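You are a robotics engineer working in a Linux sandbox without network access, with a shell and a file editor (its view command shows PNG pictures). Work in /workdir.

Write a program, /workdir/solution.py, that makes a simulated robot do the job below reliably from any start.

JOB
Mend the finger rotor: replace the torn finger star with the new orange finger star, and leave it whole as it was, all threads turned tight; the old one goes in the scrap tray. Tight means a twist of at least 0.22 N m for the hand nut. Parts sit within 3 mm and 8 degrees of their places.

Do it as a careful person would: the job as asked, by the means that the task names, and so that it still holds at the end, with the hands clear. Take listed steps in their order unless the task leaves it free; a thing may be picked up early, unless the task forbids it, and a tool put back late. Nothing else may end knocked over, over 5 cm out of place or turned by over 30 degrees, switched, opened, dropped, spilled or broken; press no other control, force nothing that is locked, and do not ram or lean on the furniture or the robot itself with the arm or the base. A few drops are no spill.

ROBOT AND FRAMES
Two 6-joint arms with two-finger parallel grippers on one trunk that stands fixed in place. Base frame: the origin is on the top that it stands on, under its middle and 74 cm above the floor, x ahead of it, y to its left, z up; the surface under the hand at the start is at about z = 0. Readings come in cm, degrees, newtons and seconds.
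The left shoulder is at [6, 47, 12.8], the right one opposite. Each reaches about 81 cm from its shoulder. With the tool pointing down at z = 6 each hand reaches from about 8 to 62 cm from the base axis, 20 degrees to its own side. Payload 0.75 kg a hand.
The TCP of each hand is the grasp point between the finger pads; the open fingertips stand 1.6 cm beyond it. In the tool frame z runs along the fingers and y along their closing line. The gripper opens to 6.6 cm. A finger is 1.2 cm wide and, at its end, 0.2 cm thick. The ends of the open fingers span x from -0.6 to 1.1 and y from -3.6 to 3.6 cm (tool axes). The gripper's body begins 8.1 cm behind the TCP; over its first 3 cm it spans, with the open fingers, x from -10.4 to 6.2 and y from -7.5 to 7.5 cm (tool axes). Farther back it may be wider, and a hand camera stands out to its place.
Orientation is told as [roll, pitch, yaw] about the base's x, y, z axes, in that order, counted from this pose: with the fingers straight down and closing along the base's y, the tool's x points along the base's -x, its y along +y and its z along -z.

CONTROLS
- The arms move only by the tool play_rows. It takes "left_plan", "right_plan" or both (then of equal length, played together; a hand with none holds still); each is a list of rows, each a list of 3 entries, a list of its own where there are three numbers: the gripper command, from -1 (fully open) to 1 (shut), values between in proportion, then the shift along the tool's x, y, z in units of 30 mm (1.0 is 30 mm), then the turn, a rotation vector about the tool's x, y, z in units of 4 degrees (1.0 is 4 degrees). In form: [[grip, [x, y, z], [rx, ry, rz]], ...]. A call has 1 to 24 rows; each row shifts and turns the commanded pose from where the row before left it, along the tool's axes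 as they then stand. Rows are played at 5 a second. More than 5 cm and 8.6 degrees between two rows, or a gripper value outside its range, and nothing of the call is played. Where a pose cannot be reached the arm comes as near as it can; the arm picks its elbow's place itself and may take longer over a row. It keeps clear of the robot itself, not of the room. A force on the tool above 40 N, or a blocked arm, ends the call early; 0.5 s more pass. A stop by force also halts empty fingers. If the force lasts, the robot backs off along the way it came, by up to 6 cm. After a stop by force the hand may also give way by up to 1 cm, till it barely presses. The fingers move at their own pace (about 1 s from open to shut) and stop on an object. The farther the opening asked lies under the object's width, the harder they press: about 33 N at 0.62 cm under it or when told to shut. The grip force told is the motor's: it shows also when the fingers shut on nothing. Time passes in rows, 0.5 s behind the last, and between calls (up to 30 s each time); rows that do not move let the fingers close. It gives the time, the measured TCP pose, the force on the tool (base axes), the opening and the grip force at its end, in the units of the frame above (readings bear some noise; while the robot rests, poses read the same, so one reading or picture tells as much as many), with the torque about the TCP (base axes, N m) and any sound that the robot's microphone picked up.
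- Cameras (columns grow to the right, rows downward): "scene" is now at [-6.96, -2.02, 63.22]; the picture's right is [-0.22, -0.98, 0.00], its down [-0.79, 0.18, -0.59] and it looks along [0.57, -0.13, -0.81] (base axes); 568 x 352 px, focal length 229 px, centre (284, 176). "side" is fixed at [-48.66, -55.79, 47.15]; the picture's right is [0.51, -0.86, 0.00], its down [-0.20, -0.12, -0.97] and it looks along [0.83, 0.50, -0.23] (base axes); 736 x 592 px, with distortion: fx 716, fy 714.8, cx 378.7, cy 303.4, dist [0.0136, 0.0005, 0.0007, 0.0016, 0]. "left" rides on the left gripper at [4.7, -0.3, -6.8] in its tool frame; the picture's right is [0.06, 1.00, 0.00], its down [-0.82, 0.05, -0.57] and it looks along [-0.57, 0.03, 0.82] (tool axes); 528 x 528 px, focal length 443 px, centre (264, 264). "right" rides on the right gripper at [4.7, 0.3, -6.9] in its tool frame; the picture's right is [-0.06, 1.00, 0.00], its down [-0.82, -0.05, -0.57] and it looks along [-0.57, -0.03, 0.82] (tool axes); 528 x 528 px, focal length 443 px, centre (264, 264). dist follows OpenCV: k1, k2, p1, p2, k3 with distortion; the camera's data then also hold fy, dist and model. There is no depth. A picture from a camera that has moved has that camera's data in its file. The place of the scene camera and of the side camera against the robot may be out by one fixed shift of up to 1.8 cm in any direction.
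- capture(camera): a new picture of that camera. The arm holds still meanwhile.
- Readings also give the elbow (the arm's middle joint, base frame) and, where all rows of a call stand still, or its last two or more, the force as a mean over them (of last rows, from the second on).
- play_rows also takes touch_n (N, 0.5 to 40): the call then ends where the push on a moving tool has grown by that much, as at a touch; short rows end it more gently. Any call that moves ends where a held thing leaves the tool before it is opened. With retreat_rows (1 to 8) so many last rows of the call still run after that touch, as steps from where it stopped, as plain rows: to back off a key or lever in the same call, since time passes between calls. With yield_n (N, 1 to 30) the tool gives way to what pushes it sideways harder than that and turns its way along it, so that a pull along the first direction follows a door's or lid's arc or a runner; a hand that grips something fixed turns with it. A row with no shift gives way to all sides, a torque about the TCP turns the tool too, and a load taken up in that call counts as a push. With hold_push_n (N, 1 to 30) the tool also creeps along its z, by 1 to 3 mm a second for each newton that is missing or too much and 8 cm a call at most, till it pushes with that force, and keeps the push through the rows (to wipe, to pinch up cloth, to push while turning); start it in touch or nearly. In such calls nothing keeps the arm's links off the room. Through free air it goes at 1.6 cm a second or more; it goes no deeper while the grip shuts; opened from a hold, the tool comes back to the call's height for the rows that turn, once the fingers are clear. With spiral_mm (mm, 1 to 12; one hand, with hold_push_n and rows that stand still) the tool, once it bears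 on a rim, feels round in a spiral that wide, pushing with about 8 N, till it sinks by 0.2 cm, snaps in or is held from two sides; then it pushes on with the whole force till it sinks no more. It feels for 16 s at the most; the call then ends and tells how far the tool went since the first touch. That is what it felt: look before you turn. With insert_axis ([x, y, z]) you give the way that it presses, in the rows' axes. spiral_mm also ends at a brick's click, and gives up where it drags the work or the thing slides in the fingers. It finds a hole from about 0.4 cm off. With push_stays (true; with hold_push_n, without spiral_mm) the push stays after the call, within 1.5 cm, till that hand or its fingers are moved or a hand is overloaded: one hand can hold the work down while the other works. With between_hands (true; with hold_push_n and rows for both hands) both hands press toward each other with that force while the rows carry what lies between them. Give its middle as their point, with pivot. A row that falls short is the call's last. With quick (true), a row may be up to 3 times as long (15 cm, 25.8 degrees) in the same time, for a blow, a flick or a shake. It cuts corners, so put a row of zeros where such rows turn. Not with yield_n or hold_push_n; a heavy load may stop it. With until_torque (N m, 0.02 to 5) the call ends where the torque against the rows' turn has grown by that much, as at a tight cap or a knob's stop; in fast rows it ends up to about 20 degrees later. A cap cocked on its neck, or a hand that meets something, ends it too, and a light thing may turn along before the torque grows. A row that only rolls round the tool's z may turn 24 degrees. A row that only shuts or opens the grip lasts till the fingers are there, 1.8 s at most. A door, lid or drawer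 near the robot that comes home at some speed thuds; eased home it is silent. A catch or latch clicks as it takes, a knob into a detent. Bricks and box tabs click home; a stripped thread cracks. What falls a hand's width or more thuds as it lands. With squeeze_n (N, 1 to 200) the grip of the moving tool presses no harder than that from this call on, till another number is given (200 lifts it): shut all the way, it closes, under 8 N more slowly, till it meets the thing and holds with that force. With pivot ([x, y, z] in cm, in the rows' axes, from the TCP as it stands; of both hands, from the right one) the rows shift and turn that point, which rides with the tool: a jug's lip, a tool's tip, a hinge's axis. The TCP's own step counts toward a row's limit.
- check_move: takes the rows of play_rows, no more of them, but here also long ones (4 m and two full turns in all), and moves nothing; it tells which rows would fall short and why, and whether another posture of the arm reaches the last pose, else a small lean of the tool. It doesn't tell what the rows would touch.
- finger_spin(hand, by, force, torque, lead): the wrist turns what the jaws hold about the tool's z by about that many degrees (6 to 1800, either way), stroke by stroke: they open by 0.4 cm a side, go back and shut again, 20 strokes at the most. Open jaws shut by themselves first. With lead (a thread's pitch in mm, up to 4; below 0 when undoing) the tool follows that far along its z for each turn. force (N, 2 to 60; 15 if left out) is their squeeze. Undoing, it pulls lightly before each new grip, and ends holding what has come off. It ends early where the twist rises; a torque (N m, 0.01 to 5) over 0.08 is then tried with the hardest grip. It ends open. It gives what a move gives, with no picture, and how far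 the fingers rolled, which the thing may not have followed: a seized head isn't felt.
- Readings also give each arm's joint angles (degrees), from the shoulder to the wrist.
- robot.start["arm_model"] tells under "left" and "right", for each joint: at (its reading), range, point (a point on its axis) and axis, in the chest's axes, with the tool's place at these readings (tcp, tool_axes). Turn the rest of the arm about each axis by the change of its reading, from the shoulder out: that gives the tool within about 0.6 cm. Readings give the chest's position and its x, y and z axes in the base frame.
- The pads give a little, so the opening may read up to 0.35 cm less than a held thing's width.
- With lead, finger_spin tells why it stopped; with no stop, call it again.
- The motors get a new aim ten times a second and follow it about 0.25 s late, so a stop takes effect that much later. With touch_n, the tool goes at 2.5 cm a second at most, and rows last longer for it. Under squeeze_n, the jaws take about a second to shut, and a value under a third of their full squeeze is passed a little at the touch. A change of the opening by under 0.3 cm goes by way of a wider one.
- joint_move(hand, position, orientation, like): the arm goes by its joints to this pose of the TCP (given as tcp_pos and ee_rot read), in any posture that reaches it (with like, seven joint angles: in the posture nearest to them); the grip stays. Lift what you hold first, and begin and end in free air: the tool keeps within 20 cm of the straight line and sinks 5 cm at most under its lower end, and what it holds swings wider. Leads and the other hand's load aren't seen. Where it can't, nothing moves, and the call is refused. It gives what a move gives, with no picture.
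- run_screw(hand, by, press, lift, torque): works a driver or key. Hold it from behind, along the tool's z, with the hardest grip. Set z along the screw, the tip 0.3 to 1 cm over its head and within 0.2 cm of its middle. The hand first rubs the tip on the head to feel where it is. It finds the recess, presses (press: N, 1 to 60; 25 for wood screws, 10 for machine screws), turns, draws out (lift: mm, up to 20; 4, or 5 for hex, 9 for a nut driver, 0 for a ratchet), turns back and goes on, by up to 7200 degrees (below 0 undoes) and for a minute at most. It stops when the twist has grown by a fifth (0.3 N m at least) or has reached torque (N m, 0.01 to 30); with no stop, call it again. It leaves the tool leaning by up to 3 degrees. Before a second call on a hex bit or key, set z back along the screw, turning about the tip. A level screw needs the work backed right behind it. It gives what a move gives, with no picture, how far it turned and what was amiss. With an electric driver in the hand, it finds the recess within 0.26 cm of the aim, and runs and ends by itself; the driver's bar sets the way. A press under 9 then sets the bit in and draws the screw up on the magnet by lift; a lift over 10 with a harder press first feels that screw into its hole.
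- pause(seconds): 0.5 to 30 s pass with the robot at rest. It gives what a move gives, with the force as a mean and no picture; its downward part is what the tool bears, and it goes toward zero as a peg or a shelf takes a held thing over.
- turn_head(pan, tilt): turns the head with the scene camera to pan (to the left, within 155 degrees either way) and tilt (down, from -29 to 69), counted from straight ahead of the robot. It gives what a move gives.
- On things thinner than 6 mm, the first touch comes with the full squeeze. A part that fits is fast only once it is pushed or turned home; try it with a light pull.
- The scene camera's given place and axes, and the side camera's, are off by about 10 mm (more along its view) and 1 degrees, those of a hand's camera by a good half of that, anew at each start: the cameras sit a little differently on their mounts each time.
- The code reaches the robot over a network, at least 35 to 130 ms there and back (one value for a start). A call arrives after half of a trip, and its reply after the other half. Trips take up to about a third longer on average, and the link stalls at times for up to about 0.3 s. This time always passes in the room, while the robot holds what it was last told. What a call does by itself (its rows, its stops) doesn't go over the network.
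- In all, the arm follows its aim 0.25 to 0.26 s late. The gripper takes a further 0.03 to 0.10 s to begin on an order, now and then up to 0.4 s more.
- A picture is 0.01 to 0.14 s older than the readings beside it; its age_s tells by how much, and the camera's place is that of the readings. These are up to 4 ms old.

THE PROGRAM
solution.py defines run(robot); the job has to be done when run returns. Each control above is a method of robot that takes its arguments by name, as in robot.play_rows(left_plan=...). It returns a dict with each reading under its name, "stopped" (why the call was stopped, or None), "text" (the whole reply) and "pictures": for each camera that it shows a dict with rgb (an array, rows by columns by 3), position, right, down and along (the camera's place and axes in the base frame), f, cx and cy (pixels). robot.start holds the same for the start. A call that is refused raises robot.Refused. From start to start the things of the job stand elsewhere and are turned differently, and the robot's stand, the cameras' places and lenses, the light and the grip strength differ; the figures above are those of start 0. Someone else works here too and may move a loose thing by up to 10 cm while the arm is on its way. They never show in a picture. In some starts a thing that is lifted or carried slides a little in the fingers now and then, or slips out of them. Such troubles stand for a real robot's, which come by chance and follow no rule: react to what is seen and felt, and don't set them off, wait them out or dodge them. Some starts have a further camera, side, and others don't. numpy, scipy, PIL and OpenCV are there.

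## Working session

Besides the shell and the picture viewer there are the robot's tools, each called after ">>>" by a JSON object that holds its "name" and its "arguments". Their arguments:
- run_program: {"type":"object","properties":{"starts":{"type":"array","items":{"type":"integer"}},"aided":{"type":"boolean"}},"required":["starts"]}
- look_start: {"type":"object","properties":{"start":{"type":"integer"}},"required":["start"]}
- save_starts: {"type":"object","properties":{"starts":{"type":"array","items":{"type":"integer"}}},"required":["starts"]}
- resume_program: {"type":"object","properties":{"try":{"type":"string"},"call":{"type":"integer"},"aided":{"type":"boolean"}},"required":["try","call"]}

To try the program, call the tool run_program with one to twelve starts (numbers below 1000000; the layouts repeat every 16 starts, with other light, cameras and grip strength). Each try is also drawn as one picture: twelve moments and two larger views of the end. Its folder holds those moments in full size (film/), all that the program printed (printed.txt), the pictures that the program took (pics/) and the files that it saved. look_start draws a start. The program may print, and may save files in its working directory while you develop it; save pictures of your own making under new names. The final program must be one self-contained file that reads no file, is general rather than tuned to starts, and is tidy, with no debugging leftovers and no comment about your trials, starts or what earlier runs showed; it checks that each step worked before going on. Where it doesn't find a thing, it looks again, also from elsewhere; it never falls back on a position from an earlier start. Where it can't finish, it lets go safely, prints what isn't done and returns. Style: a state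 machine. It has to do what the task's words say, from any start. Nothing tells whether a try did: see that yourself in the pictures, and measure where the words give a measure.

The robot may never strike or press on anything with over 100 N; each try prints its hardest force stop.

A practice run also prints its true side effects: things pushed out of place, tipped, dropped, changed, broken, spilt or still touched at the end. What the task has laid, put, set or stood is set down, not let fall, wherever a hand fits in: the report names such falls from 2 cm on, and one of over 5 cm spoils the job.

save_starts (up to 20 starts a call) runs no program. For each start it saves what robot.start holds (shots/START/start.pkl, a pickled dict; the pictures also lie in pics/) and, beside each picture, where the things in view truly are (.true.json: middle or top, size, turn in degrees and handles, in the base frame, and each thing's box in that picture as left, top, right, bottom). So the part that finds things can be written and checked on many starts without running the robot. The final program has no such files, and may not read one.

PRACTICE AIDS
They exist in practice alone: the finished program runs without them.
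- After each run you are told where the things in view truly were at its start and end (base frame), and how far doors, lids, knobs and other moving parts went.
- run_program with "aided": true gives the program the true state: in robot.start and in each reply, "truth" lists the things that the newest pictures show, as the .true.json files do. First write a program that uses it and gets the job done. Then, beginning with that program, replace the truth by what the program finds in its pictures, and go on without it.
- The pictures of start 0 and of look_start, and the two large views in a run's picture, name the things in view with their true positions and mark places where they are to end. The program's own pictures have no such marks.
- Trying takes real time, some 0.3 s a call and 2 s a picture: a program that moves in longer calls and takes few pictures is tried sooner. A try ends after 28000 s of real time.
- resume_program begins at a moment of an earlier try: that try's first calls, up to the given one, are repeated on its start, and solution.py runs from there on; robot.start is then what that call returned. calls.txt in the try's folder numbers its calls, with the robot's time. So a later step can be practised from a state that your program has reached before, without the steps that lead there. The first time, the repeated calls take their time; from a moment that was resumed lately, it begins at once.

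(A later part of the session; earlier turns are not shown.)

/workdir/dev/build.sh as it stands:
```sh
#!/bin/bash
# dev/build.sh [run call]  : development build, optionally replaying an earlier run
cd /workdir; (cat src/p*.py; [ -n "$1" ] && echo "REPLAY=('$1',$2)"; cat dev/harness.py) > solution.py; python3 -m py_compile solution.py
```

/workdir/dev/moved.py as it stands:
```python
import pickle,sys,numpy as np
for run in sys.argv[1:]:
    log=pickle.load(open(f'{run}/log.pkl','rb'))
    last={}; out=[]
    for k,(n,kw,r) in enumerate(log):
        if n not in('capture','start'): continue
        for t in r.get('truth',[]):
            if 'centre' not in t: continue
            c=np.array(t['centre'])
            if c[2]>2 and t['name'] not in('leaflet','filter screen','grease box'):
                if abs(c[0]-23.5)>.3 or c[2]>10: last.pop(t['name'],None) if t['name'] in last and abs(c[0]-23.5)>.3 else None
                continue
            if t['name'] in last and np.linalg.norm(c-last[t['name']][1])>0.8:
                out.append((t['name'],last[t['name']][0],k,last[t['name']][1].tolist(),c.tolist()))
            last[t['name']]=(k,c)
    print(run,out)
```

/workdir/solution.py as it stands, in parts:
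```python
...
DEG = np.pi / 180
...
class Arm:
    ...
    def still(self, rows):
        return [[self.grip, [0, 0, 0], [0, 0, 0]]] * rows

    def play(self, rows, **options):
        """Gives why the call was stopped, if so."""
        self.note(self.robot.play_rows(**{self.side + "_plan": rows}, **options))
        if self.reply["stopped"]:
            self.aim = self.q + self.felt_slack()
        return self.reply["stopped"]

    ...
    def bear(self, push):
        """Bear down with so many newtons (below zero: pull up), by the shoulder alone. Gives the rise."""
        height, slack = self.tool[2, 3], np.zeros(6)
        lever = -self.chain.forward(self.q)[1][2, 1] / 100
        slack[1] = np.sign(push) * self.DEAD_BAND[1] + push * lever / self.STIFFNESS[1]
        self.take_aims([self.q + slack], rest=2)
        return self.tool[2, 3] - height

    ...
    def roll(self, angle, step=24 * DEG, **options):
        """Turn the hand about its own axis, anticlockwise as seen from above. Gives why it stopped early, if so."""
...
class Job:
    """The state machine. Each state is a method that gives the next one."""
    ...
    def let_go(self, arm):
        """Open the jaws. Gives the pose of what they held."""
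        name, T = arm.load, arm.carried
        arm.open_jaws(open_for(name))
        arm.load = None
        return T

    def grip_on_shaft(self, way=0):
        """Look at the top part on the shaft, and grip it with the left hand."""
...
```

>>> {"name": "run_program", "arguments": {"starts": [32,48,33,218,226,35,36,37,38,39], "aided": true}}

```text
start 32: the program ran to its end; ended at 718 s after 457 calls; force stops 0; side effects: none; picture: runs/019_start32/film.png
truly, at the start (base frame, cm): orange finger star middle [23.5, 5.0, 4.2], turned -90.0 degrees; spacer middle [23.5, 5.0, 6.2], turned -90.0 degrees; green finger star middle [23.5, 5.0, 8.2], turned -90.0 degrees; spacer middle [23.5, 5.0, 10.2], turned -90.0 degrees; orange finger star middle [32.9, -9.0, 1.2], turned -157.0 degrees; spacer middle [23.5, 5.0, 14.2], turned -90.0 degrees; green finger star middle [23.5, 5.0, 16.2], turned -90.0 degrees; pressure ring middle [23.5, 5.0, 17.9], turned -90.0 degrees; hand nut middle [23.5, 5.0, 19.5], turned -90.0 degrees; torn finger star middle [23.5, 5.0, 12.2], turned -90.0 degrees; rotor scrap top [29.0, -35.0, 0.4], turned -90.0 degrees; scrap tray middle [29.0, -35.0, 1.8], turned -90.0 degrees; leaflet middle [60.2, -30.1, 13.3], turned -98.0 degrees
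truly, at the end (base frame, cm): orange finger star middle [23.5, 5.0, 4.2], turned -90.0 degrees; spacer middle [23.5, 5.0, 6.2], turned -90.0 degrees; green finger star middle [23.5, 5.0, 8.2], turned -90.0 degrees; spacer middle [23.5, 5.0, 10.2], turned -90.0 degrees; orange finger star middle [23.5, 5.0, 12.2], turned -90.0 degrees; spacer middle [23.5, 5.1, 14.2], turned -112.0 degrees; green finger star middle [23.5, 5.0, 16.2], turned -30.0 degrees; pressure ring middle [23.5, 5.1, 17.9], turned -165.0 degrees; hand nut middle [23.5, 5.0, 19.5], turned 108.0 degrees; torn finger star middle [28.6, -35.5, 1.6], turned 149.0 degrees; rotor scrap top [29.0, -35.0, 0.4], turned -90.0 degrees; scrap tray middle [29.0, -35.0, 1.8], turned -90.0 degrees; filter screen middle [44.5, -55.0, 2.9], turned -98.0 degrees; leaflet middle [60.2, -30.1, 13.3], turned -98.0 degrees; grease box middle [65.0, 49.0, 3.5], turned -84.0 degrees
The rotor is mended, its nut is tight and the torn star lies in the scrap tray.

start 48: the program ran to its end; ended at 747 s after 478 calls; force stops 0; side effects: none; picture: runs/019_start48/film.png
truly, at the start (base frame, cm): orange finger star middle [23.5, 5.0, 4.2], turned -90.0 degrees; spacer middle [23.5, 5.0, 6.2], turned -90.0 degrees; green finger star middle [23.5, 5.0, 8.2], turned -90.0 degrees; spacer middle [23.5, 5.0, 10.2], turned -90.0 degrees; orange finger star middle [32.9, -9.0, 1.2], turned -157.0 degrees; spacer middle [23.5, 5.0, 14.2], turned -90.0 degrees; green finger star middle [23.5, 5.0, 16.2], turned -90.0 degrees; pressure ring middle [23.5, 5.0, 17.9], turned -90.0 degrees; hand nut middle [23.5, 5.0, 19.5], turned -90.0 degrees; torn finger star middle [23.5, 5.0, 12.2], turned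 -90.0 degrees; rotor scrap top [29.0, -35.0, 0.4], turned -90.0 degrees; scrap tray middle [29.0, -35.0, 1.8], turned -90.0 degrees; leaflet middle [60.2, -30.1, 13.3], turned -98.0 degrees
truly, at the end (base frame, cm): orange finger star middle [23.5, 5.0, 4.2], turned -90.0 degrees; spacer middle [23.5, 5.0, 6.2], turned -90.0 degrees; green finger star middle [23.5, 5.0, 8.2], turned -90.0 degrees; spacer middle [23.5, 5.0, 10.2], turned -90.0 degrees; orange finger star middle [23.5, 5.0, 12.2], turned -90.0 degrees; spacer middle [23.5, 4.9, 14.2], turned -84.0 degrees; green finger star middle [23.5, 5.0, 16.2], turned -30.0 degrees; pressure ring middle [23.5, 5.0, 17.9], turned -136.0 degrees; hand nut middle [23.5, 5.0, 19.5], turned 108.0 degrees; torn finger star middle [28.9, -35.2, 1.6], turned -165.0 degrees; rotor scrap top [29.0, -35.0, 0.4], turned -90.0 degrees; scrap tray middle [29.0, -35.0, 1.8], turned -90.0 degrees; filter screen middle [44.5, -55.0, 2.9], turned -98.0 degrees; leaflet middle [60.2, -30.1, 13.3], turned -98.0 degrees; grease box middle [65.0, 49.0, 3.5], turned -84.0 degrees
The rotor is mended, its nut is tight and the torn star lies in the scrap tray.

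start 33: the program ran to its end; ended at 241 s after 171 calls; force stops 0; side effects: none; picture: runs/019_start33/film.png
truly, at the start (base frame, cm): orange finger star middle [23.5, 5.0, 4.2], turned -90.0 degrees; spacer middle [23.5, 5.0, 6.2], turned -90.0 degrees; green finger star middle [23.5, 5.0, 8.2], turned -90.0 degrees; spacer middle [23.5, 5.0, 10.2], turned -90.0 degrees; orange finger star middle [22.6, -9.3, 1.2], turned 58.0 degrees; spacer middle [23.5, 5.0, 14.2], turned -90.0 degrees; green finger star middle [23.5, 5.0, 16.2], turned -90.0 degrees; pressure ring middle [23.5, 5.0, 17.9], turned -90.0 degrees; hand nut middle [23.5, 5.0, 19.5], turned -90.0 degrees; torn finger star middle [23.5, 5.0, 12.2], turned -90.0 degrees; rotor scrap top [29.0, -35.0, 0.4], turned -90.0 degrees; scrap tray middle [29.0, -35.0, 1.8], turned -90.0 degrees; leaflet middle [55.2, -23.3, 13.3], turned -78.0 degrees
truly, at the end (base frame, cm): orange finger star middle [23.5, 5.0, 4.2], turned -90.0 degrees; spacer middle [23.5, 5.0, 6.2], turned -90.0 degrees; green finger star middle [23.5, 5.0, 8.2], turned -90.0 degrees; spacer middle [23.5, 5.0, 10.2], turned -90.0 degrees; orange finger star middle [22.6, -9.3, 1.2], turned 58.0 degrees; spacer middle [23.5, 5.0, 14.2], turned -90.0 degrees; green finger star middle [23.5, 5.0, 16.2], turned -90.0 degrees; pressure ring middle [30.7, 46.9, 0.5], turned -89.0 degrees; hand nut middle [26.6, 26.2, 1.2], turned 120.0 degrees; torn finger star middle [23.5, 5.0, 12.2], turned -90.0 degrees; rotor scrap top [29.0, -35.0, 0.4], turned -90.0 degrees; filter screen middle [44.5, -55.0, 2.9], turned -98.0 degrees; scrap tray middle [29.0, -35.0, 1.8], turned -90.0 degrees; grease box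 middle [65.0, 49.0, 3.5], turned -84.0 degrees; leaflet middle [55.2, -23.3, 13.3], turned -78.0 degrees
park: there is no free place for the pressure ring
park: there is no free place for the pressure ring
park: there is no free place for the pressure ring
park: there is no free place for the pressure ring
park: there is no free place for the pressure ring
park: there is no free place for the pressure ring
park: there is no free place for the pressure ring
park: there is no free place for the pressure ring
park: there is no free place for the pressure ring
park: there is no free place for the pressure ring
park: there is no free place for the pressure ring
park: there is no free place for the pressure ring
park: there is no free place for the pressure ring
park: there is no free place for the pressure ring
park: there is no free place for the pressure ring
Not done: the new star is not on the rotor; the pressure ring is not on the rotor; the hand nut is not on the rotor; the torn star is not in the scrap tray; the hand nut has not been turned tight

start 218: the program ran to its end; ended at 587 s after 368 calls; force stops 0; side effects: none; picture: runs/019_start218/film.png
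truly, at the start (base frame, cm): orange finger star middle [23.5, 5.0, 4.2], turned -90.0 degrees; spacer middle [23.5, 5.0, 6.2], turned -90.0 degrees; green finger star middle [23.5, 5.0, 8.2], turned -90.0 degrees; spacer middle [23.5, 5.0, 10.2], turned -90.0 degrees; orange finger star middle [37.2, 1.2, 1.2], turned -134.0 degrees; spacer middle [23.5, 5.0, 14.2], turned -90.0 degrees; green finger star middle [23.5, 5.0, 16.2], turned -90.0 degrees; pressure ring middle [23.5, 5.0, 17.9], turned -90.0 degrees; hand nut middle [23.5, 5.0, 19.5], turned -90.0 degrees; torn finger star middle [23.5, 5.0, 12.2], turned -90.0 degrees; rotor scrap top [29.0, -35.0, 0.4], turned -90.0 degrees; scrap tray middle [29.0, -35.0, 1.8], turned -90.0 degrees
truly, at the end (base frame, cm): orange finger star middle [23.5, 5.0, 4.2], turned -90.0 degrees; spacer middle [23.5, 5.0, 6.2], turned -90.0 degrees; green finger star middle [23.5, 5.0, 8.2], turned -90.0 degrees; spacer middle [23.5, 5.0, 10.2], turned -90.0 degrees; orange finger star middle [23.5, 5.0, 12.2], turned 150.0 degrees; spacer middle [23.5, 4.9, 14.2], turned -30.0 degrees; green finger star middle [23.5, 5.0, 16.2], turned -150.0 degrees; pressure ring middle [23.5, 4.9, 17.9], turned -152.0 degrees; hand nut middle [23.5, 5.0, 19.5], turned 108.0 degrees; torn finger star middle [28.8, -35.5, 1.6], turned -166.0 degrees; rotor scrap top [29.0, -35.0, 0.4], turned -90.0 degrees; filter screen middle [44.5, -55.0, 2.9], turned -98.0 degrees; scrap tray middle [29.0, -35.0, 1.8], turned -90.0 degrees; leaflet middle [61.0, -30.5, 13.3], turned -88.0 degrees; grease box middle [65.0, 49.0, 3.5], turned -84.0 degrees
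The rotor is mended, its nut is tight and the torn star lies in the scrap tray.

start 226: the program ran to its end; ended at 633 s after 417 calls; force stops 0; side effects: none; picture: runs/019_start226/film.png
truly, at the start (base frame, cm): orange finger star middle [23.5, 5.0, 4.2], turned -90.0 degrees; spacer middle [23.5, 5.0, 6.2], turned -90.0 degrees; green finger star middle [23.5, 5.0, 8.2], turned -90.0 degrees; spacer middle [23.5, 5.0, 10.2], turned -90.0 degrees; orange finger star middle [23.0, -13.6, 1.2], turned 165.0 degrees; spacer middle [23.5, 5.0, 14.2], turned -90.0 degrees; green finger star middle [23.5, 5.0, 16.2], turned -90.0 degrees; pressure ring middle [23.5, 5.0, 17.9], turned -90.0 degrees; hand nut middle [23.5, 5.0, 19.5], turned -90.0 degrees; torn finger star middle [23.5, 5.0, 12.2], turned -90.0 degrees; rotor scrap top [29.0, -35.0, 0.4], turned -90.0 degrees; leaflet middle [52.8, -22.4, 13.3], turned -89.0 degrees; scrap tray middle [29.0, -35.0, 1.8], turned -90.0 degrees
truly, at the end (base frame, cm): orange finger star middle [23.5, 5.0, 4.2], turned -90.0 degrees; spacer middle [23.5, 5.0, 6.2], turned -90.0 degrees; green finger star middle [23.5, 5.0, 8.2], turned -90.0 degrees; spacer middle [23.5, 5.0, 10.2], turned -90.0 degrees; orange finger star middle [23.5, 5.0, 12.2], turned 150.0 degrees; spacer middle [23.5, 5.1, 14.2], turned -111.0 degrees; green finger star middle [23.5, 5.0, 16.2], turned -90.0 degrees; pressure ring middle [23.4, 5.0, 17.9], turned -151.0 degrees; hand nut middle [23.5, 5.0, 19.5], turned 106.0 degrees; torn finger star middle [29.3, -35.2, 1.6], turned -179.0 degrees; rotor scrap top [29.0, -35.0, 0.4], turned -90.0 degrees; filter screen middle [44.5, -55.0, 2.9], turned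 -98.0 degrees; scrap tray middle [29.0, -35.0, 1.8], turned -90.0 degrees; leaflet middle [52.8, -22.4, 13.3], turned -89.0 degrees; grease box middle [65.0, 49.0, 3.5], turned -84.0 degrees
The rotor is mended, its nut is tight and the torn star lies in the scrap tray.

start 35: the program ran to its end; ended at 708 s after 450 calls; force stops 0; side effects: none; picture: runs/019_start35/film.png
truly, at the start (base frame, cm): orange finger star middle [23.5, 0.0, 4.2], turned -90.0 degrees; spacer middle [23.5, 0.0, 6.2], turned -90.0 degrees; green finger star middle [23.5, 0.0, 8.2], turned -90.0 degrees; spacer middle [23.5, 0.0, 10.2], turned -90.0 degrees; orange finger star middle [34.9, -6.8, 1.2], turned 69.0 degrees; spacer middle [23.5, 0.0, 14.2], turned -90.0 degrees; green finger star middle [23.5, 0.0, 16.2], turned -90.0 degrees; pressure ring middle [23.5, 0.0, 17.9], turned -90.0 degrees; hand nut middle [23.5, 0.0, 19.5], turned -90.0 degrees; torn finger star middle [23.5, 0.0, 12.2], turned -90.0 degrees; rotor scrap top [29.0, -40.0, 0.4], turned -90.0 degrees; scrap tray middle [29.0, -40.0, 1.8], turned -90.0 degrees
truly, at the end (base frame, cm): orange finger star middle [23.5, 0.0, 4.2], turned -90.0 degrees; spacer middle [23.5, 0.0, 6.2], turned -90.0 degrees; green finger star middle [23.5, 0.0, 8.2], turned -90.0 degrees; spacer middle [23.5, 0.0, 10.2], turned -90.0 degrees; orange finger star middle [23.5, 0.0, 12.2], turned 90.0 degrees; spacer middle [23.5, 0.1, 14.2], turned -73.0 degrees; green finger star middle [23.5, 0.0, 16.2], turned -90.0 degrees; pressure ring middle [23.6, 0.0, 17.9], turned -83.0 degrees; hand nut middle [23.5, 0.0, 19.5], turned 108.0 degrees; torn finger star middle [29.1, -40.1, 1.6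], turned 60.0 degrees; rotor scrap top [29.0, -40.0, 0.4], turned -90.0 degrees; scrap tray middle [29.0, -40.0, 1.8], turned -90.0 degrees; filter screen middle [44.5, -60.0, 2.9], turned -98.0 degrees; leaflet middle [63.0, -33.2, 13.3], turned -89.0 degrees; grease box middle [65.0, 44.0, 3.5], turned -84.0 degrees
mount: the new star catches on the shaft
The rotor is mended, its nut is tight and the torn star lies in the scrap tray.

start 36: the program ran to its end; ended at 593 s after 399 calls; force stops 0; side effects: none; picture: runs/019_start36/film.png
truly, at the start (base frame, cm): orange finger star middle [23.5, 5.0, 4.2], turned -90.0 degrees; spacer middle [23.5, 5.0, 6.2], turned -90.0 degrees; green finger star middle [23.5, 5.0, 8.2], turned -90.0 degrees; spacer middle [23.5, 5.0, 10.2], turned -90.0 degrees; orange finger star middle [15.7, -12.2, 1.2], turned 160.0 degrees; spacer middle [23.5, 5.0, 14.2], turned -90.0 degrees; green finger star middle [23.5, 5.0, 16.2], turned -90.0 degrees; pressure ring middle [23.5, 5.0, 17.9], turned -90.0 degrees; hand nut middle [23.5, 5.0, 19.5], turned -90.0 degrees; torn finger star middle [23.5, 5.0, 12.2], turned -90.0 degrees; rotor scrap top [29.0, -35.0, 0.4], turned -90.0 degrees; scrap tray middle [29.0, -35.0, 1.8], turned -90.0 degrees; leaflet middle [54.9, -21.0, 13.3], turned -101.0 degrees
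truly, at the end (base frame, cm): orange finger star middle [23.5, 5.0, 4.2], turned -90.0 degrees; spacer middle [23.5, 5.0, 6.2], turned -90.0 degrees; green finger star middle [23.5, 5.0, 8.2], turned -90.0 degrees; spacer middle [23.5, 5.0, 10.2], turned -90.0 degrees; orange finger star middle [23.5, 5.0, 12.2], turned 150.0 degrees; spacer middle [23.4, 5.0, 14.2], turned -90.0 degrees; green finger star middle [23.5, 4.9, 16.2], turned -89.0 degrees; pressure ring middle [23.5, 5.0, 17.9], turned -86.0 degrees; hand nut middle [23.5, 5.0, 19.5], turned -133.0 degrees; torn finger star middle [30.0, -35.2, 1.6], turned 29.0 degrees; rotor scrap top [29.0, -35.0, 0.4], turned -90.0 degrees; scrap tray middle [29.0, -35.0, 1.8], turned -90.0 degrees; filter screen middle [44.5, -55.0, 2.9], turned -98.0 degrees; leaflet middle [54.9, -21.0, 13.3], turned -101.0 degrees; grease box middle [65.0, 49.0, 3.5], turned -84.0 degrees
The rotor is mended, its nut is tight and the torn star lies in the scrap tray.

start 37: the program ran to its end; ended at 647 s after 406 calls; force stops 0; side effects: none; picture: runs/019_start37/film.png
truly, at the start (base frame, cm): orange finger star middle [23.5, 5.0, 4.2], turned -90.0 degrees; spacer middle [23.5, 5.0, 6.2], turned -90.0 degrees; green finger star middle [23.5, 5.0, 8.2], turned -90.0 degrees; spacer middle [23.5, 5.0, 10.2], turned -90.0 degrees; orange finger star middle [20.9, -10.4, 1.2], turned 76.0 degrees; spacer middle [23.5, 5.0, 14.2], turned -90.0 degrees; green finger star middle [23.5, 5.0, 16.2], turned -90.0 degrees; pressure ring middle [23.5, 5.0, 17.9], turned -90.0 degrees; hand nut middle [23.5, 5.0, 19.5], turned -90.0 degrees; torn finger star middle [23.5, 5.0, 12.2], turned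 -90.0 degrees; rotor scrap top [29.0, -35.0, 0.4], turned -90.0 degrees; scrap tray middle [29.0, -35.0, 1.8], turned -90.0 degrees; leaflet middle [56.8, -22.7, 13.3], turned -75.0 degrees
truly, at the end (base frame, cm): orange finger star middle [23.5, 5.0, 4.2], turned -90.0 degrees; spacer middle [23.5, 5.0, 6.2], turned -90.0 degrees; green finger star middle [23.5, 5.0, 8.2], turned -90.0 degrees; spacer middle [23.5, 5.0, 10.2], turned -90.0 degrees; orange finger star middle [23.5, 5.0, 12.2], turned 150.0 degrees; spacer middle [23.6, 4.9, 14.2], turned -106.0 degrees; green finger star middle [23.5, 5.0, 16.2], turned -90.0 degrees; pressure ring middle [23.5, 5.0, 17.9], turned -87.0 degrees; hand nut middle [23.5, 5.0, 19.5], turned 107.0 degrees; torn finger star middle [28.8, -35.6, 1.6], turned 75.0 degrees; rotor scrap top [29.0, -35.0, 0.4], turned -90.0 degrees; scrap tray middle [29.0, -35.0, 1.8], turned -90.0 degrees; filter screen middle [44.5, -55.0, 2.9], turned -98.0 degrees; leaflet middle [56.8, -22.7, 13.3], turned -75.0 degrees; grease box middle [65.0, 49.0, 3.5], turned -84.0 degrees
The rotor is mended, its nut is tight and the torn star lies in the scrap tray.

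start 38: the program ran to its end; ended at 576 s after 374 calls; force stops 0; side effects: none; picture: runs/019_start38/film.png
truly, at the start (base frame, cm): orange finger star middle [23.5, 5.0, 4.2], turned -90.0 degrees; spacer middle [23.5, 5.0, 6.2], turned -90.0 degrees; green finger star middle [23.5, 5.0, 8.2], turned -90.0 degrees; spacer middle [23.5, 5.0, 10.2], turned -90.0 degrees; orange finger star middle [36.5, -12.2, 1.2], turned -130.0 degrees; spacer middle [23.5, 5.0, 14.2], turned -90.0 degrees; green finger star middle [23.5, 5.0, 16.2], turned -90.0 degrees; pressure ring middle [23.5, 5.0, 17.9], turned -90.0 degrees; hand nut middle [23.5, 5.0, 19.5], turned -90.0 degrees; torn finger star middle [23.5, 5.0, 12.2], turned -90.0 degrees; rotor scrap top [29.0, -35.0, 0.4], turned -90.0 degrees; scrap tray middle [29.0, -35.0, 1.8], turned -90.0 degrees; leaflet middle [59.0, -10.8, 13.3], turned -90.0 degrees
truly, at the end (base frame, cm): orange finger star middle [23.5, 5.0, 4.2], turned -90.0 degrees; spacer middle [23.5, 5.0, 6.2], turned -90.0 degrees; green finger star middle [23.5, 5.0, 8.2], turned -90.0 degrees; spacer middle [23.5, 5.0, 10.2], turned -90.0 degrees; orange finger star middle [23.5, 5.0, 12.2], turned -90.0 degrees; spacer middle [23.5, 5.0, 14.2], turned -149.0 degrees; green finger star middle [23.5, 5.0, 16.2], turned -90.0 degrees; pressure ring middle [23.6, 5.0, 17.9], turned -86.0 degrees; hand nut middle [23.5, 5.0, 19.5], turned 108.0 degrees; torn finger star middle [28.6, -35.3, 1.6], turned 164.0 degrees; rotor scrap top [29.0, -35.0, 0.4], turned -90.0 degrees; scrap tray middle [29.0, -35.0, 1.8], turned -90.0 degrees; filter screen middle [44.5, -55.0, 2.9], turned -98.0 degrees; grease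 box middle [65.0, 49.0, 3.5], turned -84.0 degrees
The rotor is mended, its nut is tight and the torn star lies in the scrap tray.

start 39: the program ran to its end; ended at 621 s after 388 calls; force stops 0; side effects: none; picture: runs/019_start39/film.png
truly, at the start (base frame, cm): orange finger star middle [23.5, 5.0, 4.2], turned -90.0 degrees; spacer middle [23.5, 5.0, 6.2], turned -90.0 degrees; green finger star middle [23.5, 5.0, 8.2], turned -90.0 degrees; spacer middle [23.5, 5.0, 10.2], turned -90.0 degrees; orange finger star middle [30.8, -8.8, 1.2], turned -40.0 degrees; spacer middle [23.5, 5.0, 14.2], turned -90.0 degrees; green finger star middle [23.5, 5.0, 16.2], turned -90.0 degrees; pressure ring middle [23.5, 5.0, 17.9], turned -90.0 degrees; hand nut middle [23.5, 5.0, 19.5], turned -90.0 degrees; torn finger star middle [23.5, 5.0, 12.2], turned -90.0 degrees; rotor scrap top [29.0, -35.0, 0.4], turned -90.0 degrees; scrap tray middle [29.0, -35.0, 1.8], turned -90.0 degrees; leaflet middle [54.6, -28.9, 13.3], turned -90.0 degrees
truly, at the end (base frame, cm): orange finger star middle [23.5, 5.0, 4.2], turned -90.0 degrees; spacer middle [23.5, 5.0, 6.2], turned -90.0 degrees; green finger star middle [23.5, 5.0, 8.2], turned -90.0 degrees; spacer middle [23.5, 5.0, 10.2], turned -90.0 degrees; orange finger star middle [23.5, 5.0, 12.2], turned -90.0 degrees; spacer middle [23.5, 4.9, 14.2], turned -82.0 degrees; green finger star middle [23.5, 5.0, 16.2], turned -89.0 degrees; pressure ring middle [23.5, 4.9, 17.9], turned -145.0 degrees; hand nut middle [23.5, 5.0, 19.5], turned 107.0 degrees; torn finger star middle [29.7, -35.1, 1.6], turned -164.0 degrees; rotor scrap top [29.0, -35.0, 0.4], turned -90.0 degrees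; scrap tray middle [29.0, -35.0, 1.8], turned -90.0 degrees; filter screen middle [44.5, -55.0, 2.9], turned -98.0 degrees; leaflet middle [54.6, -28.9, 13.3], turned -90.0 degrees; grease box middle [65.0, 49.0, 3.5], turned -84.0 degrees
The rotor is mended, its nut is tight and the torn star lies in the scrap tray.
```

```bash
cd /workdir; grep -h 'grip left\|grip right' runs/019_start32/notes.txt runs/019_start48/notes.txt | tr '\n' ';'; echo; grep -h 'in hand' runs/019_start32/notes.txt runs/019_start48/notes.txt | awk '{ for(i=1;i<=NF;i++) if ($i ~ /^\[\(\[/) {a=$(i-1)}; if (a+0>20) print }' | cut -c1-200 | head -12; n=$(grep -n 'TROUBLE' runs/019_start35/notes.txt | head -1 | cut -d: -f1); sed -n "$((n-22)),$((n+30))p" runs/019_start35/notes.txt | cut -c1-200
```

```text
[164] grip right rated 2.7 lean 0;[187] grip right rated 2.7 lean 0;[206] grip left rated 2.8 lean 0;[231] grip left rated -3.1 lean 36;[251] grip left rated 2.9 lean 0;[281] grip left rated -3.6 lean 36;[300] grip left rated 2.7 lean 0;[323] grip left rated -3.3 lean 36;[343] grip left rated 2.8 lean 0;[365] grip left rated -3.6 lean 36;[383] grip left rated 2.3 lean 1;[168] grip right rated 2.5 lean 0;[193] grip right rated 2.7 lean 0;[212] grip left rated 2.6 lean 0;[237] grip left rated -3.4 lean 37;[258] grip left rated 2.8 lean 1;[284] grip left rated -3.8 lean 36;[303] grip left rated 2.7 lean 0;[328] grip left rated -3.3 lean 36;[351] grip left rated 2.6 lean 2;[381] grip left rated -3.8 lean 36;[386] grip right rated 2.8 lean 0;[399] grip left rated 2.9 lean 0;
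[240] in hand spacer ['1.00'] 66 [-0.01  0.05 -0.    0.04 -0.18 -0.  ] sits [-0.26  0.01  1.78] 36.2 [([30.7, 37.0, 5.1], -44.0, 1)]
[244] in hand spacer ['0.98'] 65 [ 0.    0.    0.    0.08 -0.15 -0.  ] sits [-0.26  0.01  1.78] 36.3 [([31.0, 37.0, 5.0], -59.0, 0)]
[290] in hand green star ['0.76'] 75 [ 0.04  0.25  0.01 -0.41  0.46  0.22] sits [ 1.04 -0.    2.49] 35.8 [([37.7, 21.3, 5.2], -60.0, 0)]
[293] in hand green star ['0.77'] 76 [-0.    0.    0.    0.05  0.08 -0.02] sits [ 1.04 -0.    2.49] 35.9 [([38.8, 24.0, 5.2], -30.0, 0)]
[332] in hand pressure ring ['0.98'] 63 [-0.02  0.04 -0.01 -0.   -0.02  0.  ] sits [-0.32  0.01  1.67] 36.2 [([14.6, 25.2, 4.7], -150.0, 1)]
[335] in hand pressure ring ['0.98'] 63 [-0.    0.    0.    0.04  0.1  -0.  ] sits [-0.32  0.    1.66] 36.3 [([15.1, 25.0, 4.6], -165.0, 0)]
[374] in hand hand nut ['0.65'] 70 [-0.02 -0.02  0.02 -0.69  0.19 -1.07] sits [ 0.55 -0.01  2.14] 35.1 [([26.9, 26.2, 5.4], 121.0, 0)]
[377] in hand hand nut ['0.66'] 71 [ 0.02  0.01 -0.04  0.06 -0.26  0.07] sits [0.57 0.   2.18] 34.9 [([24.8, 23.9, 5.1], 166.0, 2)]
[246] in hand spacer ['0.98'] 61 [ 0.06 -0.    0.02 -0.01 -0.21 -0.  ] sits [-0.45 -0.    1.89] 35.5 [([30.7, 37.1, 4.9], -41.0, 0)]
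[250] in hand spacer ['0.98'] 61 [ 0.    0.    0.    0.05 -0.    0.  ] sits [-0.45 -0.    1.89] 35.5 [([28.9, 39.9, 5.1], -40.0, 1)]
[293] in hand green star ['0.76'] 88 [ 0.03  0.43 -0.01  0.1   0.01  0.25] sits [1.07 0.01 2.24] 36.5 [([38.0, 21.4, 5.4], -60.0, 0)]
[296] in hand green star ['0.77'] 89 [-0.    0.    0.    0.01  0.    0.01] sits [1.07 0.01 2.24] 36.5 [([38.0, 21.1, 5.3], -45.0, 0)]
[204] STATE mount new star left
[205]    .  l 5  t 330.8 [9.5, 9.46, 14.24] [0.3, -1.9, -28.2] F [0.6, -0.1, -5.8] T [-0.27, 0.05, -0.03] w 3.49 33.3  
[206]    .  l 9  t 333.2 [23.43, -0.5, 23.79] [1.1, -0.7, -57.4] F [-5.9, 16.1, -8.5] T [-0.21, -0.13, 0.0] w 3.49 33.2  
[207]    .  l 2  t 334.2 [23.44, -0.52, 23.67] [1.2, -0.7, -57.7] F [5.1, -10.1, 3.1] T [0.06, 0.05, 0.03] w 3.49 32.5  
[208] in hand new star ['0.90'] 123 [-0.    0.   -0.    0.01  0.06  0.04] sits [-0.04  0.03  2.91] 0.3 [([23.5, 0.0, 22.3], 90.0, 0)]
[208] rotor q 0.87 123 [ 0.05 -0.03 -0.    0.04 -0.05 -0.03]
[209]    .  l 3  t 335.6 [23.39, -0.5, 22.57] [1.5, -0.9, -57.8] F [7.2, -19.5, 6.2] T [0.24, 0.19, 0.01] w 3.49 33.5  
[210]    .  l 2  t 336.6 [23.35, -0.43, 22.7] [1.5, -0.7, -57.8] F [-0.7, -0.5, -4.4] T [-0.28, -0.1, -0.04] w 3.49 33.3  
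[211]    .  l 2  t 337.6 [23.52, -0.52, 23.04] [1.8, -1.5, -57.4] F [1.0, -3.2, -2.1] T [0.25, 0.11, -0.04] w 3.49 33.3  
[212]    .  l 2  t 338.6 [23.47, -0.53, 22.82] [1.6, -1.3, -57.5] F [5.7, -17.3, 5.3] T [0.1, -0.04, 0.0] w 3.49 33.4  
[213]    .  l 2  t 339.6 [23.36, -0.35, 22.76] [1.7, -0.7, -57.5] F [2.3, -5.0, -1.5] T [-0.24, -0.13, 0.0] w 3.49 32.8  
[214]    .  l 2  t 340.6 [23.36, -0.35, 22.8] [1.6, -0.8, -57.5] F [0.5, -2.0, -2.1] T [0.18, 0.02, 0.05] w 3.49 33.2  
[215]    .  l 2  t 341.6 [23.42, -0.57, 22.81] [1.4, -1.4, -57.5] F [4.5, -9.6, 2.2] T [0.27, 0.04, 0.0] w 3.49 33.1  
[216]    .  l 2  t 342.5 [23.44, -0.39, 22.83] [1.7, -1.1, -57.4] F [-0.2, 1.6, -5.2] T [-0.31, -0.06, -0.01] w 3.49 32.9  
[217]    .  l 2  t 343.5 [23.51, -0.67, 22.7] [1.4, -1.8, -57.5] F [6.3, -18.2, 6.5] T [0.3, 0.07, 0.02] w 3.49 32.7  
[217] offered [ 0.09 -0.24 20.16 -0.96 -0.19 60.27]
[218]    .  l 4  t 344.9 [23.52, -0.65, 21.36] [1.5, -1.6, -57.5] F [5.8, -18.7, 5.5] T [0.33, 0.06, 0.01] w 3.49 32.9  
[218] down to 19.1 [ 0.17 -0.24 18.82 -0.68 -0.29 60.34]
[219]    .  l 4  t 346.3 [23.52, -0.64, 20.46] [1.5, -1.6, -57.8] F [6.1, -17.2, 7.4] T [0.28, 0.11, 0.05] w 3.49 33.0  
[219] down to 17.7 [ 0.17 -0.24 17.92 -0.68 -0.27 60.1 ]
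[220]    .  l 4  t 347.7 [23.5, -0.5, 20.38] [1.3, -2.7, -57.5] F [4.2, -12.3, 11.0] T [0.38, 0.12, 0.0] w 3.49 32.9  
[220] down to 16.9 [ 0.16 -0.15 17.83 -1.83 -0.13 60.47]
[220] TROUBLE the new star catches on the shaft
[220] STATE recover new star left
[221]    .  l 5  t 349.3 [23.43, -0.46, 24.62] [1.0, -3.6, -57.3] F [-5.6, 16.0, -8.9] T [-0.25, -0.13, 0.02] w 3.49 32.9  
[222] in hand new star ['0.87'] 119 [ 0.   -0.   -0.   -0.03 -0.05 -0.03] sits [-0.04  0.03  2.91] 0.4 [([23.5, 0.0, 23.2], 90.0, 3)]
[222] STATE deliver new star left
[222] STATE mount new star left
[223]    .  l 2  t 350.4 [23.49, -0.37, 23.9] [1.2, -0.8, -57.7] F [-6.8, 16.7, -9.9] T [-0.27, -0.1, 0.04] w 3.49 33.7  
[224]    .  l 2  t 351.4 [23.45, -0.46, 23.81] [1.1, -1.0, -57.7] F [2.1, -4.7, 2.0] T [0.17, 0.0, -0.05] w 3.49 32.6  
[225] in hand new star ['0.88'] 121 [ 0.    0.    0.    0.05  0.07 -0.01] sits [-0.04  0.03  2.91] 0.3 [([23.5, 0.0, 22.4], 90.0, 0)]
[225] rotor q 0.87 125 [ 0.09 -0.04  0.01  0.01 -0.06  0.03]
[226]    .  l 3  t 353.0 [23.44, -0.47, 22.41] [1.2, -0.6, -57.3] F [7.0, -18.2, 7.0] T [0.24, 0.12, -0.03] w 3.49 33.4  
[227]    .  l 2  t 354.0 [23.5, -0.43, 22.89] [1.5, -1.0, -57.3] F [-0.1, 1.2, -5.5] T [-0.28, -0.04, -0.02] w 3.49 33.2  
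[227] offered [ 0.03  0.05 20.34 -0.07 -0.23 60.33]
[228]    .  l 4  t 355.4 [23.41, -0.51, 21.43] [1.5, -0.9, -57.4] F [6.6, -18.9, 6.8] T [0.23, 0.15, -0.01] w 3.49 33.2  
[228] down to 19.1 [ 0.04 -0.07 18.89  0.09 -0.24 60.36]
[229]    .  l 4  t 356.8 [23.57, -0.42, 20.35] [1.8, -1.3, -57.4] F [5.4, -18.2, 6.4] T [0.18, 0.13, 0.09] w 3.49 33.4  
[229] down to 17.7 [ 0.22  0.01 17.81 -0.31 -0.56 60.47]
[230]    .  l 3  t 358.0 [23.47, -0.4, 19.35] [1.5, -1.0, -57.5] F [6.8, -18.3, 5.7] T [0.18, 0.03, 0.02] w 3.49 33.2  
[230] down to 16.9 [ 0.09  0.02 16.81 -0.02 -0.22 60.42]
[231]    .  l 12  t 361.1 [23.5, -0.31, 14.33] [1.6, -1.4, -58.3] F [-0.2, -2.5, 5.0] T [0.16, 0.21, 0.02] w 3.49 32.9  
[231] down to 11.4 [ 0.15  0.06 11.79 -0.45 -0.32 59.96]
[232]    .  l 3  t 362.2 [23.51, -0.32, 13.62] [1.7, -0.8, -58.3] F [0.0, -3.0, 3.6] T [0.18, 0.1, 0.04] w 3.49 33.3  
[233]    .  l 3  t 363.4 [23.51, -0.33, 13.57] [1.7, -0.8, -58.3] F [-3.2, 5.7, 10.8] T [0.1, 0.19, 0.03] w 3.49 32.8  
[234]    .  l 3  t 364.6 [23.5, -0.33, 13.59] [1.7, -0.7, -58.3] F [-3.2, 4.7, -4.8] T [-0.32, -0.13, 0.02] w 3.49 33.0  
[234] seated 11.0 [ 0.13  0.07 11.05  0.29 -0.39 59.97]
[235]    .  l 1  t 365.6 [23.58, -0.27, 13.58] [1.7, -0.7, -58.2] F [2.9, -7.5, 2.9] T [0.23, 0.08, 0.03] w 5.59 0.0  
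[236]    .  l 7  t 367.6 [23.56, -0.39, 23.99] [1.7, -0.8, -57.2] F [-6.1, 16.3, -8.8] T [-0.26, -0.06, -0.08] w 5.59 0.0  
[237] on shaft new star q 0.97 179 [ 0.11  0.03 11.04  0.25  0.12 -0.13]
[237] rotor q 0.60 219 [ 0.09 -0.01  0.01  0.03 -0.06  0.01]
[237] STATE choose new star left
[237] STATE pick_up torn star left
```

```bash
cd /workdir; awk -F'[][]' '$2>=378 && $2<=412' runs/019_start48/notes.txt | grep -v '   \. ' | cut -c1-190; python3 dev/moved.py runs/019_start48
```

```text
[378] seated 17.4 [-0.04 -0.01 17.37  0.9   0.16 -0.53]
[381] on shaft pressure ring q 0.95 84 [-0.04  0.04 17.38  0.11 -0.11 -0.07]
[381] rotor q 0.65 329 [-0.03 -0.02 -0.01  0.06 -0.07  0.04]
[381] STATE choose pressure ring left
[381] STATE pick_up hand nut left
[381] grip left rated -3.8 lean 36
[384] on table hand nut ['0.71/52', '0.68/50'] [ 26.97  26.07   0.02   0.02  -0.29 -29.15] [([27.0, 26.0, 1.2], 120.0, 0)]
[386] on table hand nut ['0.67/70', '0.67/70', '0.76/41'] [ 15.17 -20.     0.17   0.01  -0.01 -19.93] [([27.0, 26.0, 1.2], 120.0, 0)]
[386] STATE choose hand nut left
[386] STATE pick_up hand nut left
[386] grip right rated 2.8 lean 0
[391] on table hand nut ['0.00/0', '0.16/16'] [  5.71  -2.26  -0.01   0.01   0.01 -19.82] [([27.0, 26.0, 1.2], 120.0, 0)]
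[391] STATE choose hand nut right
[391] STATE search hand nut right
[394] look over [ 29.09 -35.09  -0.01   0.01   0.01   0.29] [ 51.2 -28.8   0.    0.    0.   -9. ] 43
[394] search [array([ -3.2, -47.2]), array([ 15.17, -20.  ]), array([26.6, 25.8]), array([ 9., 56.]), array([ 5.4, 56.6]), array([35.54,  5.08]), array([29.51, 15.46]), array([17.51, 15.43])
[396] on table hand nut ['0.00/0', '0.00/0', '0.00/0'] [ 15.17 -20.     0.     0.     0.   -19.93] [([27.0, 26.0, 1.2], 120.0, 0)]
[399] on table hand nut ['0.83/83', '0.83/83', '0.00/0'] [27.   26.08 -0.04  0.01  0.12 28.98] [([27.0, 26.0, 1.2], 120.0, 0)]
[399] STATE choose hand nut left
[399] STATE pick_up hand nut left
[399] grip left rated 2.9 lean 0
[402] on table hand nut ['0.88/83', '0.90/85'] [ 26.98  26.1    0.01   0.15  -0.03 -30.09] [([27.0, 26.0, 1.2], 120.0, 0)]
[404] on table hand nut ['0.88/83', '0.88/83'] [ 26.99  26.08   0.01   0.11  -0.05 -30.33] [([27.0, 26.0, 1.2], 120.0, 0)]
[408] in hand hand nut ['0.76'] 71 [-0.04 -0.04 -0.01 -0.1  -0.2   0.03] sits [-0.05  0.01  2.39] 0.4 [([27.1, 25.8, 5.4], 120.0, 0)]
[408] STATE deliver hand nut left
[408] STATE screw_on hand nut left
[411] in hand hand nut ['0.67'] 63 [ 0.01  0.02 -0.01  0.22 -0.2  -0.05] sits [-0.07  0.01  2.39] 0.6 [([23.4, 4.9, 22.5], -150.0, 0)]
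[411] rotor q 0.80 311 [-0.04  0.02 -0.02 -0.03 -0.01 -0.03]
runs/019_start48 []
```

```bash
cd /workdir; tail -12 runs/019_start38/notes.txt | cut -c1-170; grep -n 'wound up' runs/019_start*/notes.txt | cut -c1-80; tail -3 runs/019_start38/calls.txt
N=$(tail -1 runs/019_start38/notes.txt | sed 's/^\[\([0-9]*\)\].*/\1/'); dev/build.sh 019_start38 $N; cat >> solution.py <<'E'
_finish = Job.finish
def finish(s):
    _finish(s)
    arm = s.grip_on_shaft(way=1); arm.bear(0); q0 = arm.q[5]; out = []
    for k in range(40):
        arm.roll(1.0 * DEG); arm.play(arm.still(3)); out.append('%.1f:%.2f' % ((arm.q[5] - q0) / DEG, -arm.torque[2]))
    print(' '.join(out))
    s.let_go(arm); out = []; q0 = arm.q[5]
    for k in range(8):
        arm.roll(1.0 * DEG); arm.play(arm.still(3)); out.append('%.1f:%.2f' % ((arm.q[5] - q0) / DEG, -arm.torque[2]))
    print('open jaws', ' '.join(out))
Job.finish = finish
E
echo $N
```

```text
[367]    .  l 3  t 565.6 [22.87, 4.92, 21.38] [-1.4, -2.6, -117.7] F [-1.4, 0.2, -0.4] T [-0.02, -0.16, 0.61] w 3.98 32.9  
[367] wound up to 0.61 counted 18.40
[368]    .  l 1  t 566.6 [22.81, 5.02, 21.42] [-1.5, -2.4, -120.0] F [-3.6, 5.0, -2.3] T [0.01, -0.04, 0.03] w 5.77 0.1  
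[369]    .  l 4  t 568.0 [22.85, 5.2, 24.97] [-1.2, -2.4, -120.5] F [-6.0, 11.6, -7.5] T [-0.21, -0.06, 0.03] w 5.77 0.0  
[370] on shaft hand nut q 0.72 68 [ -0.04   0.03  18.34   0.85  -0.62 -40.42]
[370] rotor q 0.73 348 [-0.    0.03 -0.07  0.01  0.08 -0.2 ]
[370] STATE choose hand nut left
[370] STATE finish hand nut left
[371]    .  l 24  t 573.7 [28.77, 39.89, 27.89] [-3.2, -2.1, -18.0] F [6.9, -2.9, 3.5] T [-0.03, -0.21, 0.0] w 5.77 0.0  
[372]    .  l 5  t 575.3 [30.1, 45.79, 27.98] [-3.7, -0.9, -0.9] F [-6.9, -0.4, -7.3] T [-0.03, -0.16, 0.0] w 5.77 0.1  
[374] look over [ 29.65 -34.68  -0.01   0.01   0.     1.48] [ 50.2 -10.4   0.    0.    0.    0. ] 42
[374] real 1236 s, cpu 33 s
runs/019_start218/notes.txt:464:[361] wound up to 0.71 counted 18.40
runs/019_start226/notes.txt:528:[410] wound up to 0.46 counted 18.40
runs/019_start32/notes.txt:588:[450] wound up to 0.52 counted 18.40
runs/019_start35/notes.txt:575:[443] wound up to 0.69 counted 18.40
runs/019_start36/notes.txt:502:[392] wound up to 0.47 counted 18.40
runs/019_start37/notes.txt:517:[399] wound up to 0.49 counted 18.40
runs/019_start38/notes.txt:477:[367] wound up to 0.61 counted 18.40
runs/019_start39/notes.txt:491:[381] wound up to 0.57 counted 18.40
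runs/019_start48/notes.txt:610:[471] wound up to 0.66 counted 18.40
372 575.3 s play_rows
373 576.3 s turn_head
374 576.4 s capture
374
```

```bash
cd /workdir; ls; ls src dev runs | head -120; wc -l src/*.py; cat dev/build.sh
```

```text
__pycache__
dev
pics
runs
shots
solution.py
src
start0
v
dev:
base.py
build.sh
bundle.py
common.py
d1.pkl
d2.pkl
e1.py
e2.py
e3.py
e4.py
e5.py
e6.py
hack.py
harness.py
hover.pkl
kin.py
lib.py
mont.py
moved.py
replay.py
src_v1
src_v2
src_v3
src_v4
src_v5
t1.py
t10.py
t11.py
t12.py
t13.py
t14.py
t15.py
t16.py
t17.py
t18.py
t19.py
t2.py
t20.py
t21.py
t22.py
t23.py
t24.py
t25.py
t26.py
t27.py
t28.py
t29.py
t3.py
t30.py
t31.py
t4.py
t5.py
t6.py
t7.py
t8.py
t9.py
vis0.py

runs:
002_start0
003_start0
004_start1
004_start12
004_start3
004_start7
005_start0
005_start1
005_start12
005_start3
006_start0
006_start3
007_start0
008_start0
009_start0
009_start3
010_start0
010_start3
011_start0
012_start0
013_start0
013_start1
013_start10
013_start11
013_start2
013_start3
013_start4
013_start5
013_start6
013_start7
013_start8
013_start9
014_start12
014_start13
014_start14
014_start15
014_start17
014_start18
014_start19
014_start21
015_start13
015_start16
015_start17
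015_start20
015_start22
015_start23
015_start24
015_start25
018_start202
018_start206
018_start211
018_start213
018_start217
018_start218
018_start222
018_start226
018_start227
018_start236
019_start218
019_start226
  108 src/p1_geom.py
  210 src/p2_shapes.py
  202 src/p3_vision.py
  133 src/p3b_find.py
  335 src/p4_arm.py
  272 src/p5_bench.py
  616 src/p6_job.py
 1876 total
#!/bin/bash
# dev/build.sh [run call]  : development build, optionally replaying an earlier run
cd /workdir; (cat src/p*.py; [ -n "$1" ] && echo "REPLAY=('$1',$2)"; cat dev/harness.py) > solution.py; python3 -m py_compile solution.py
```

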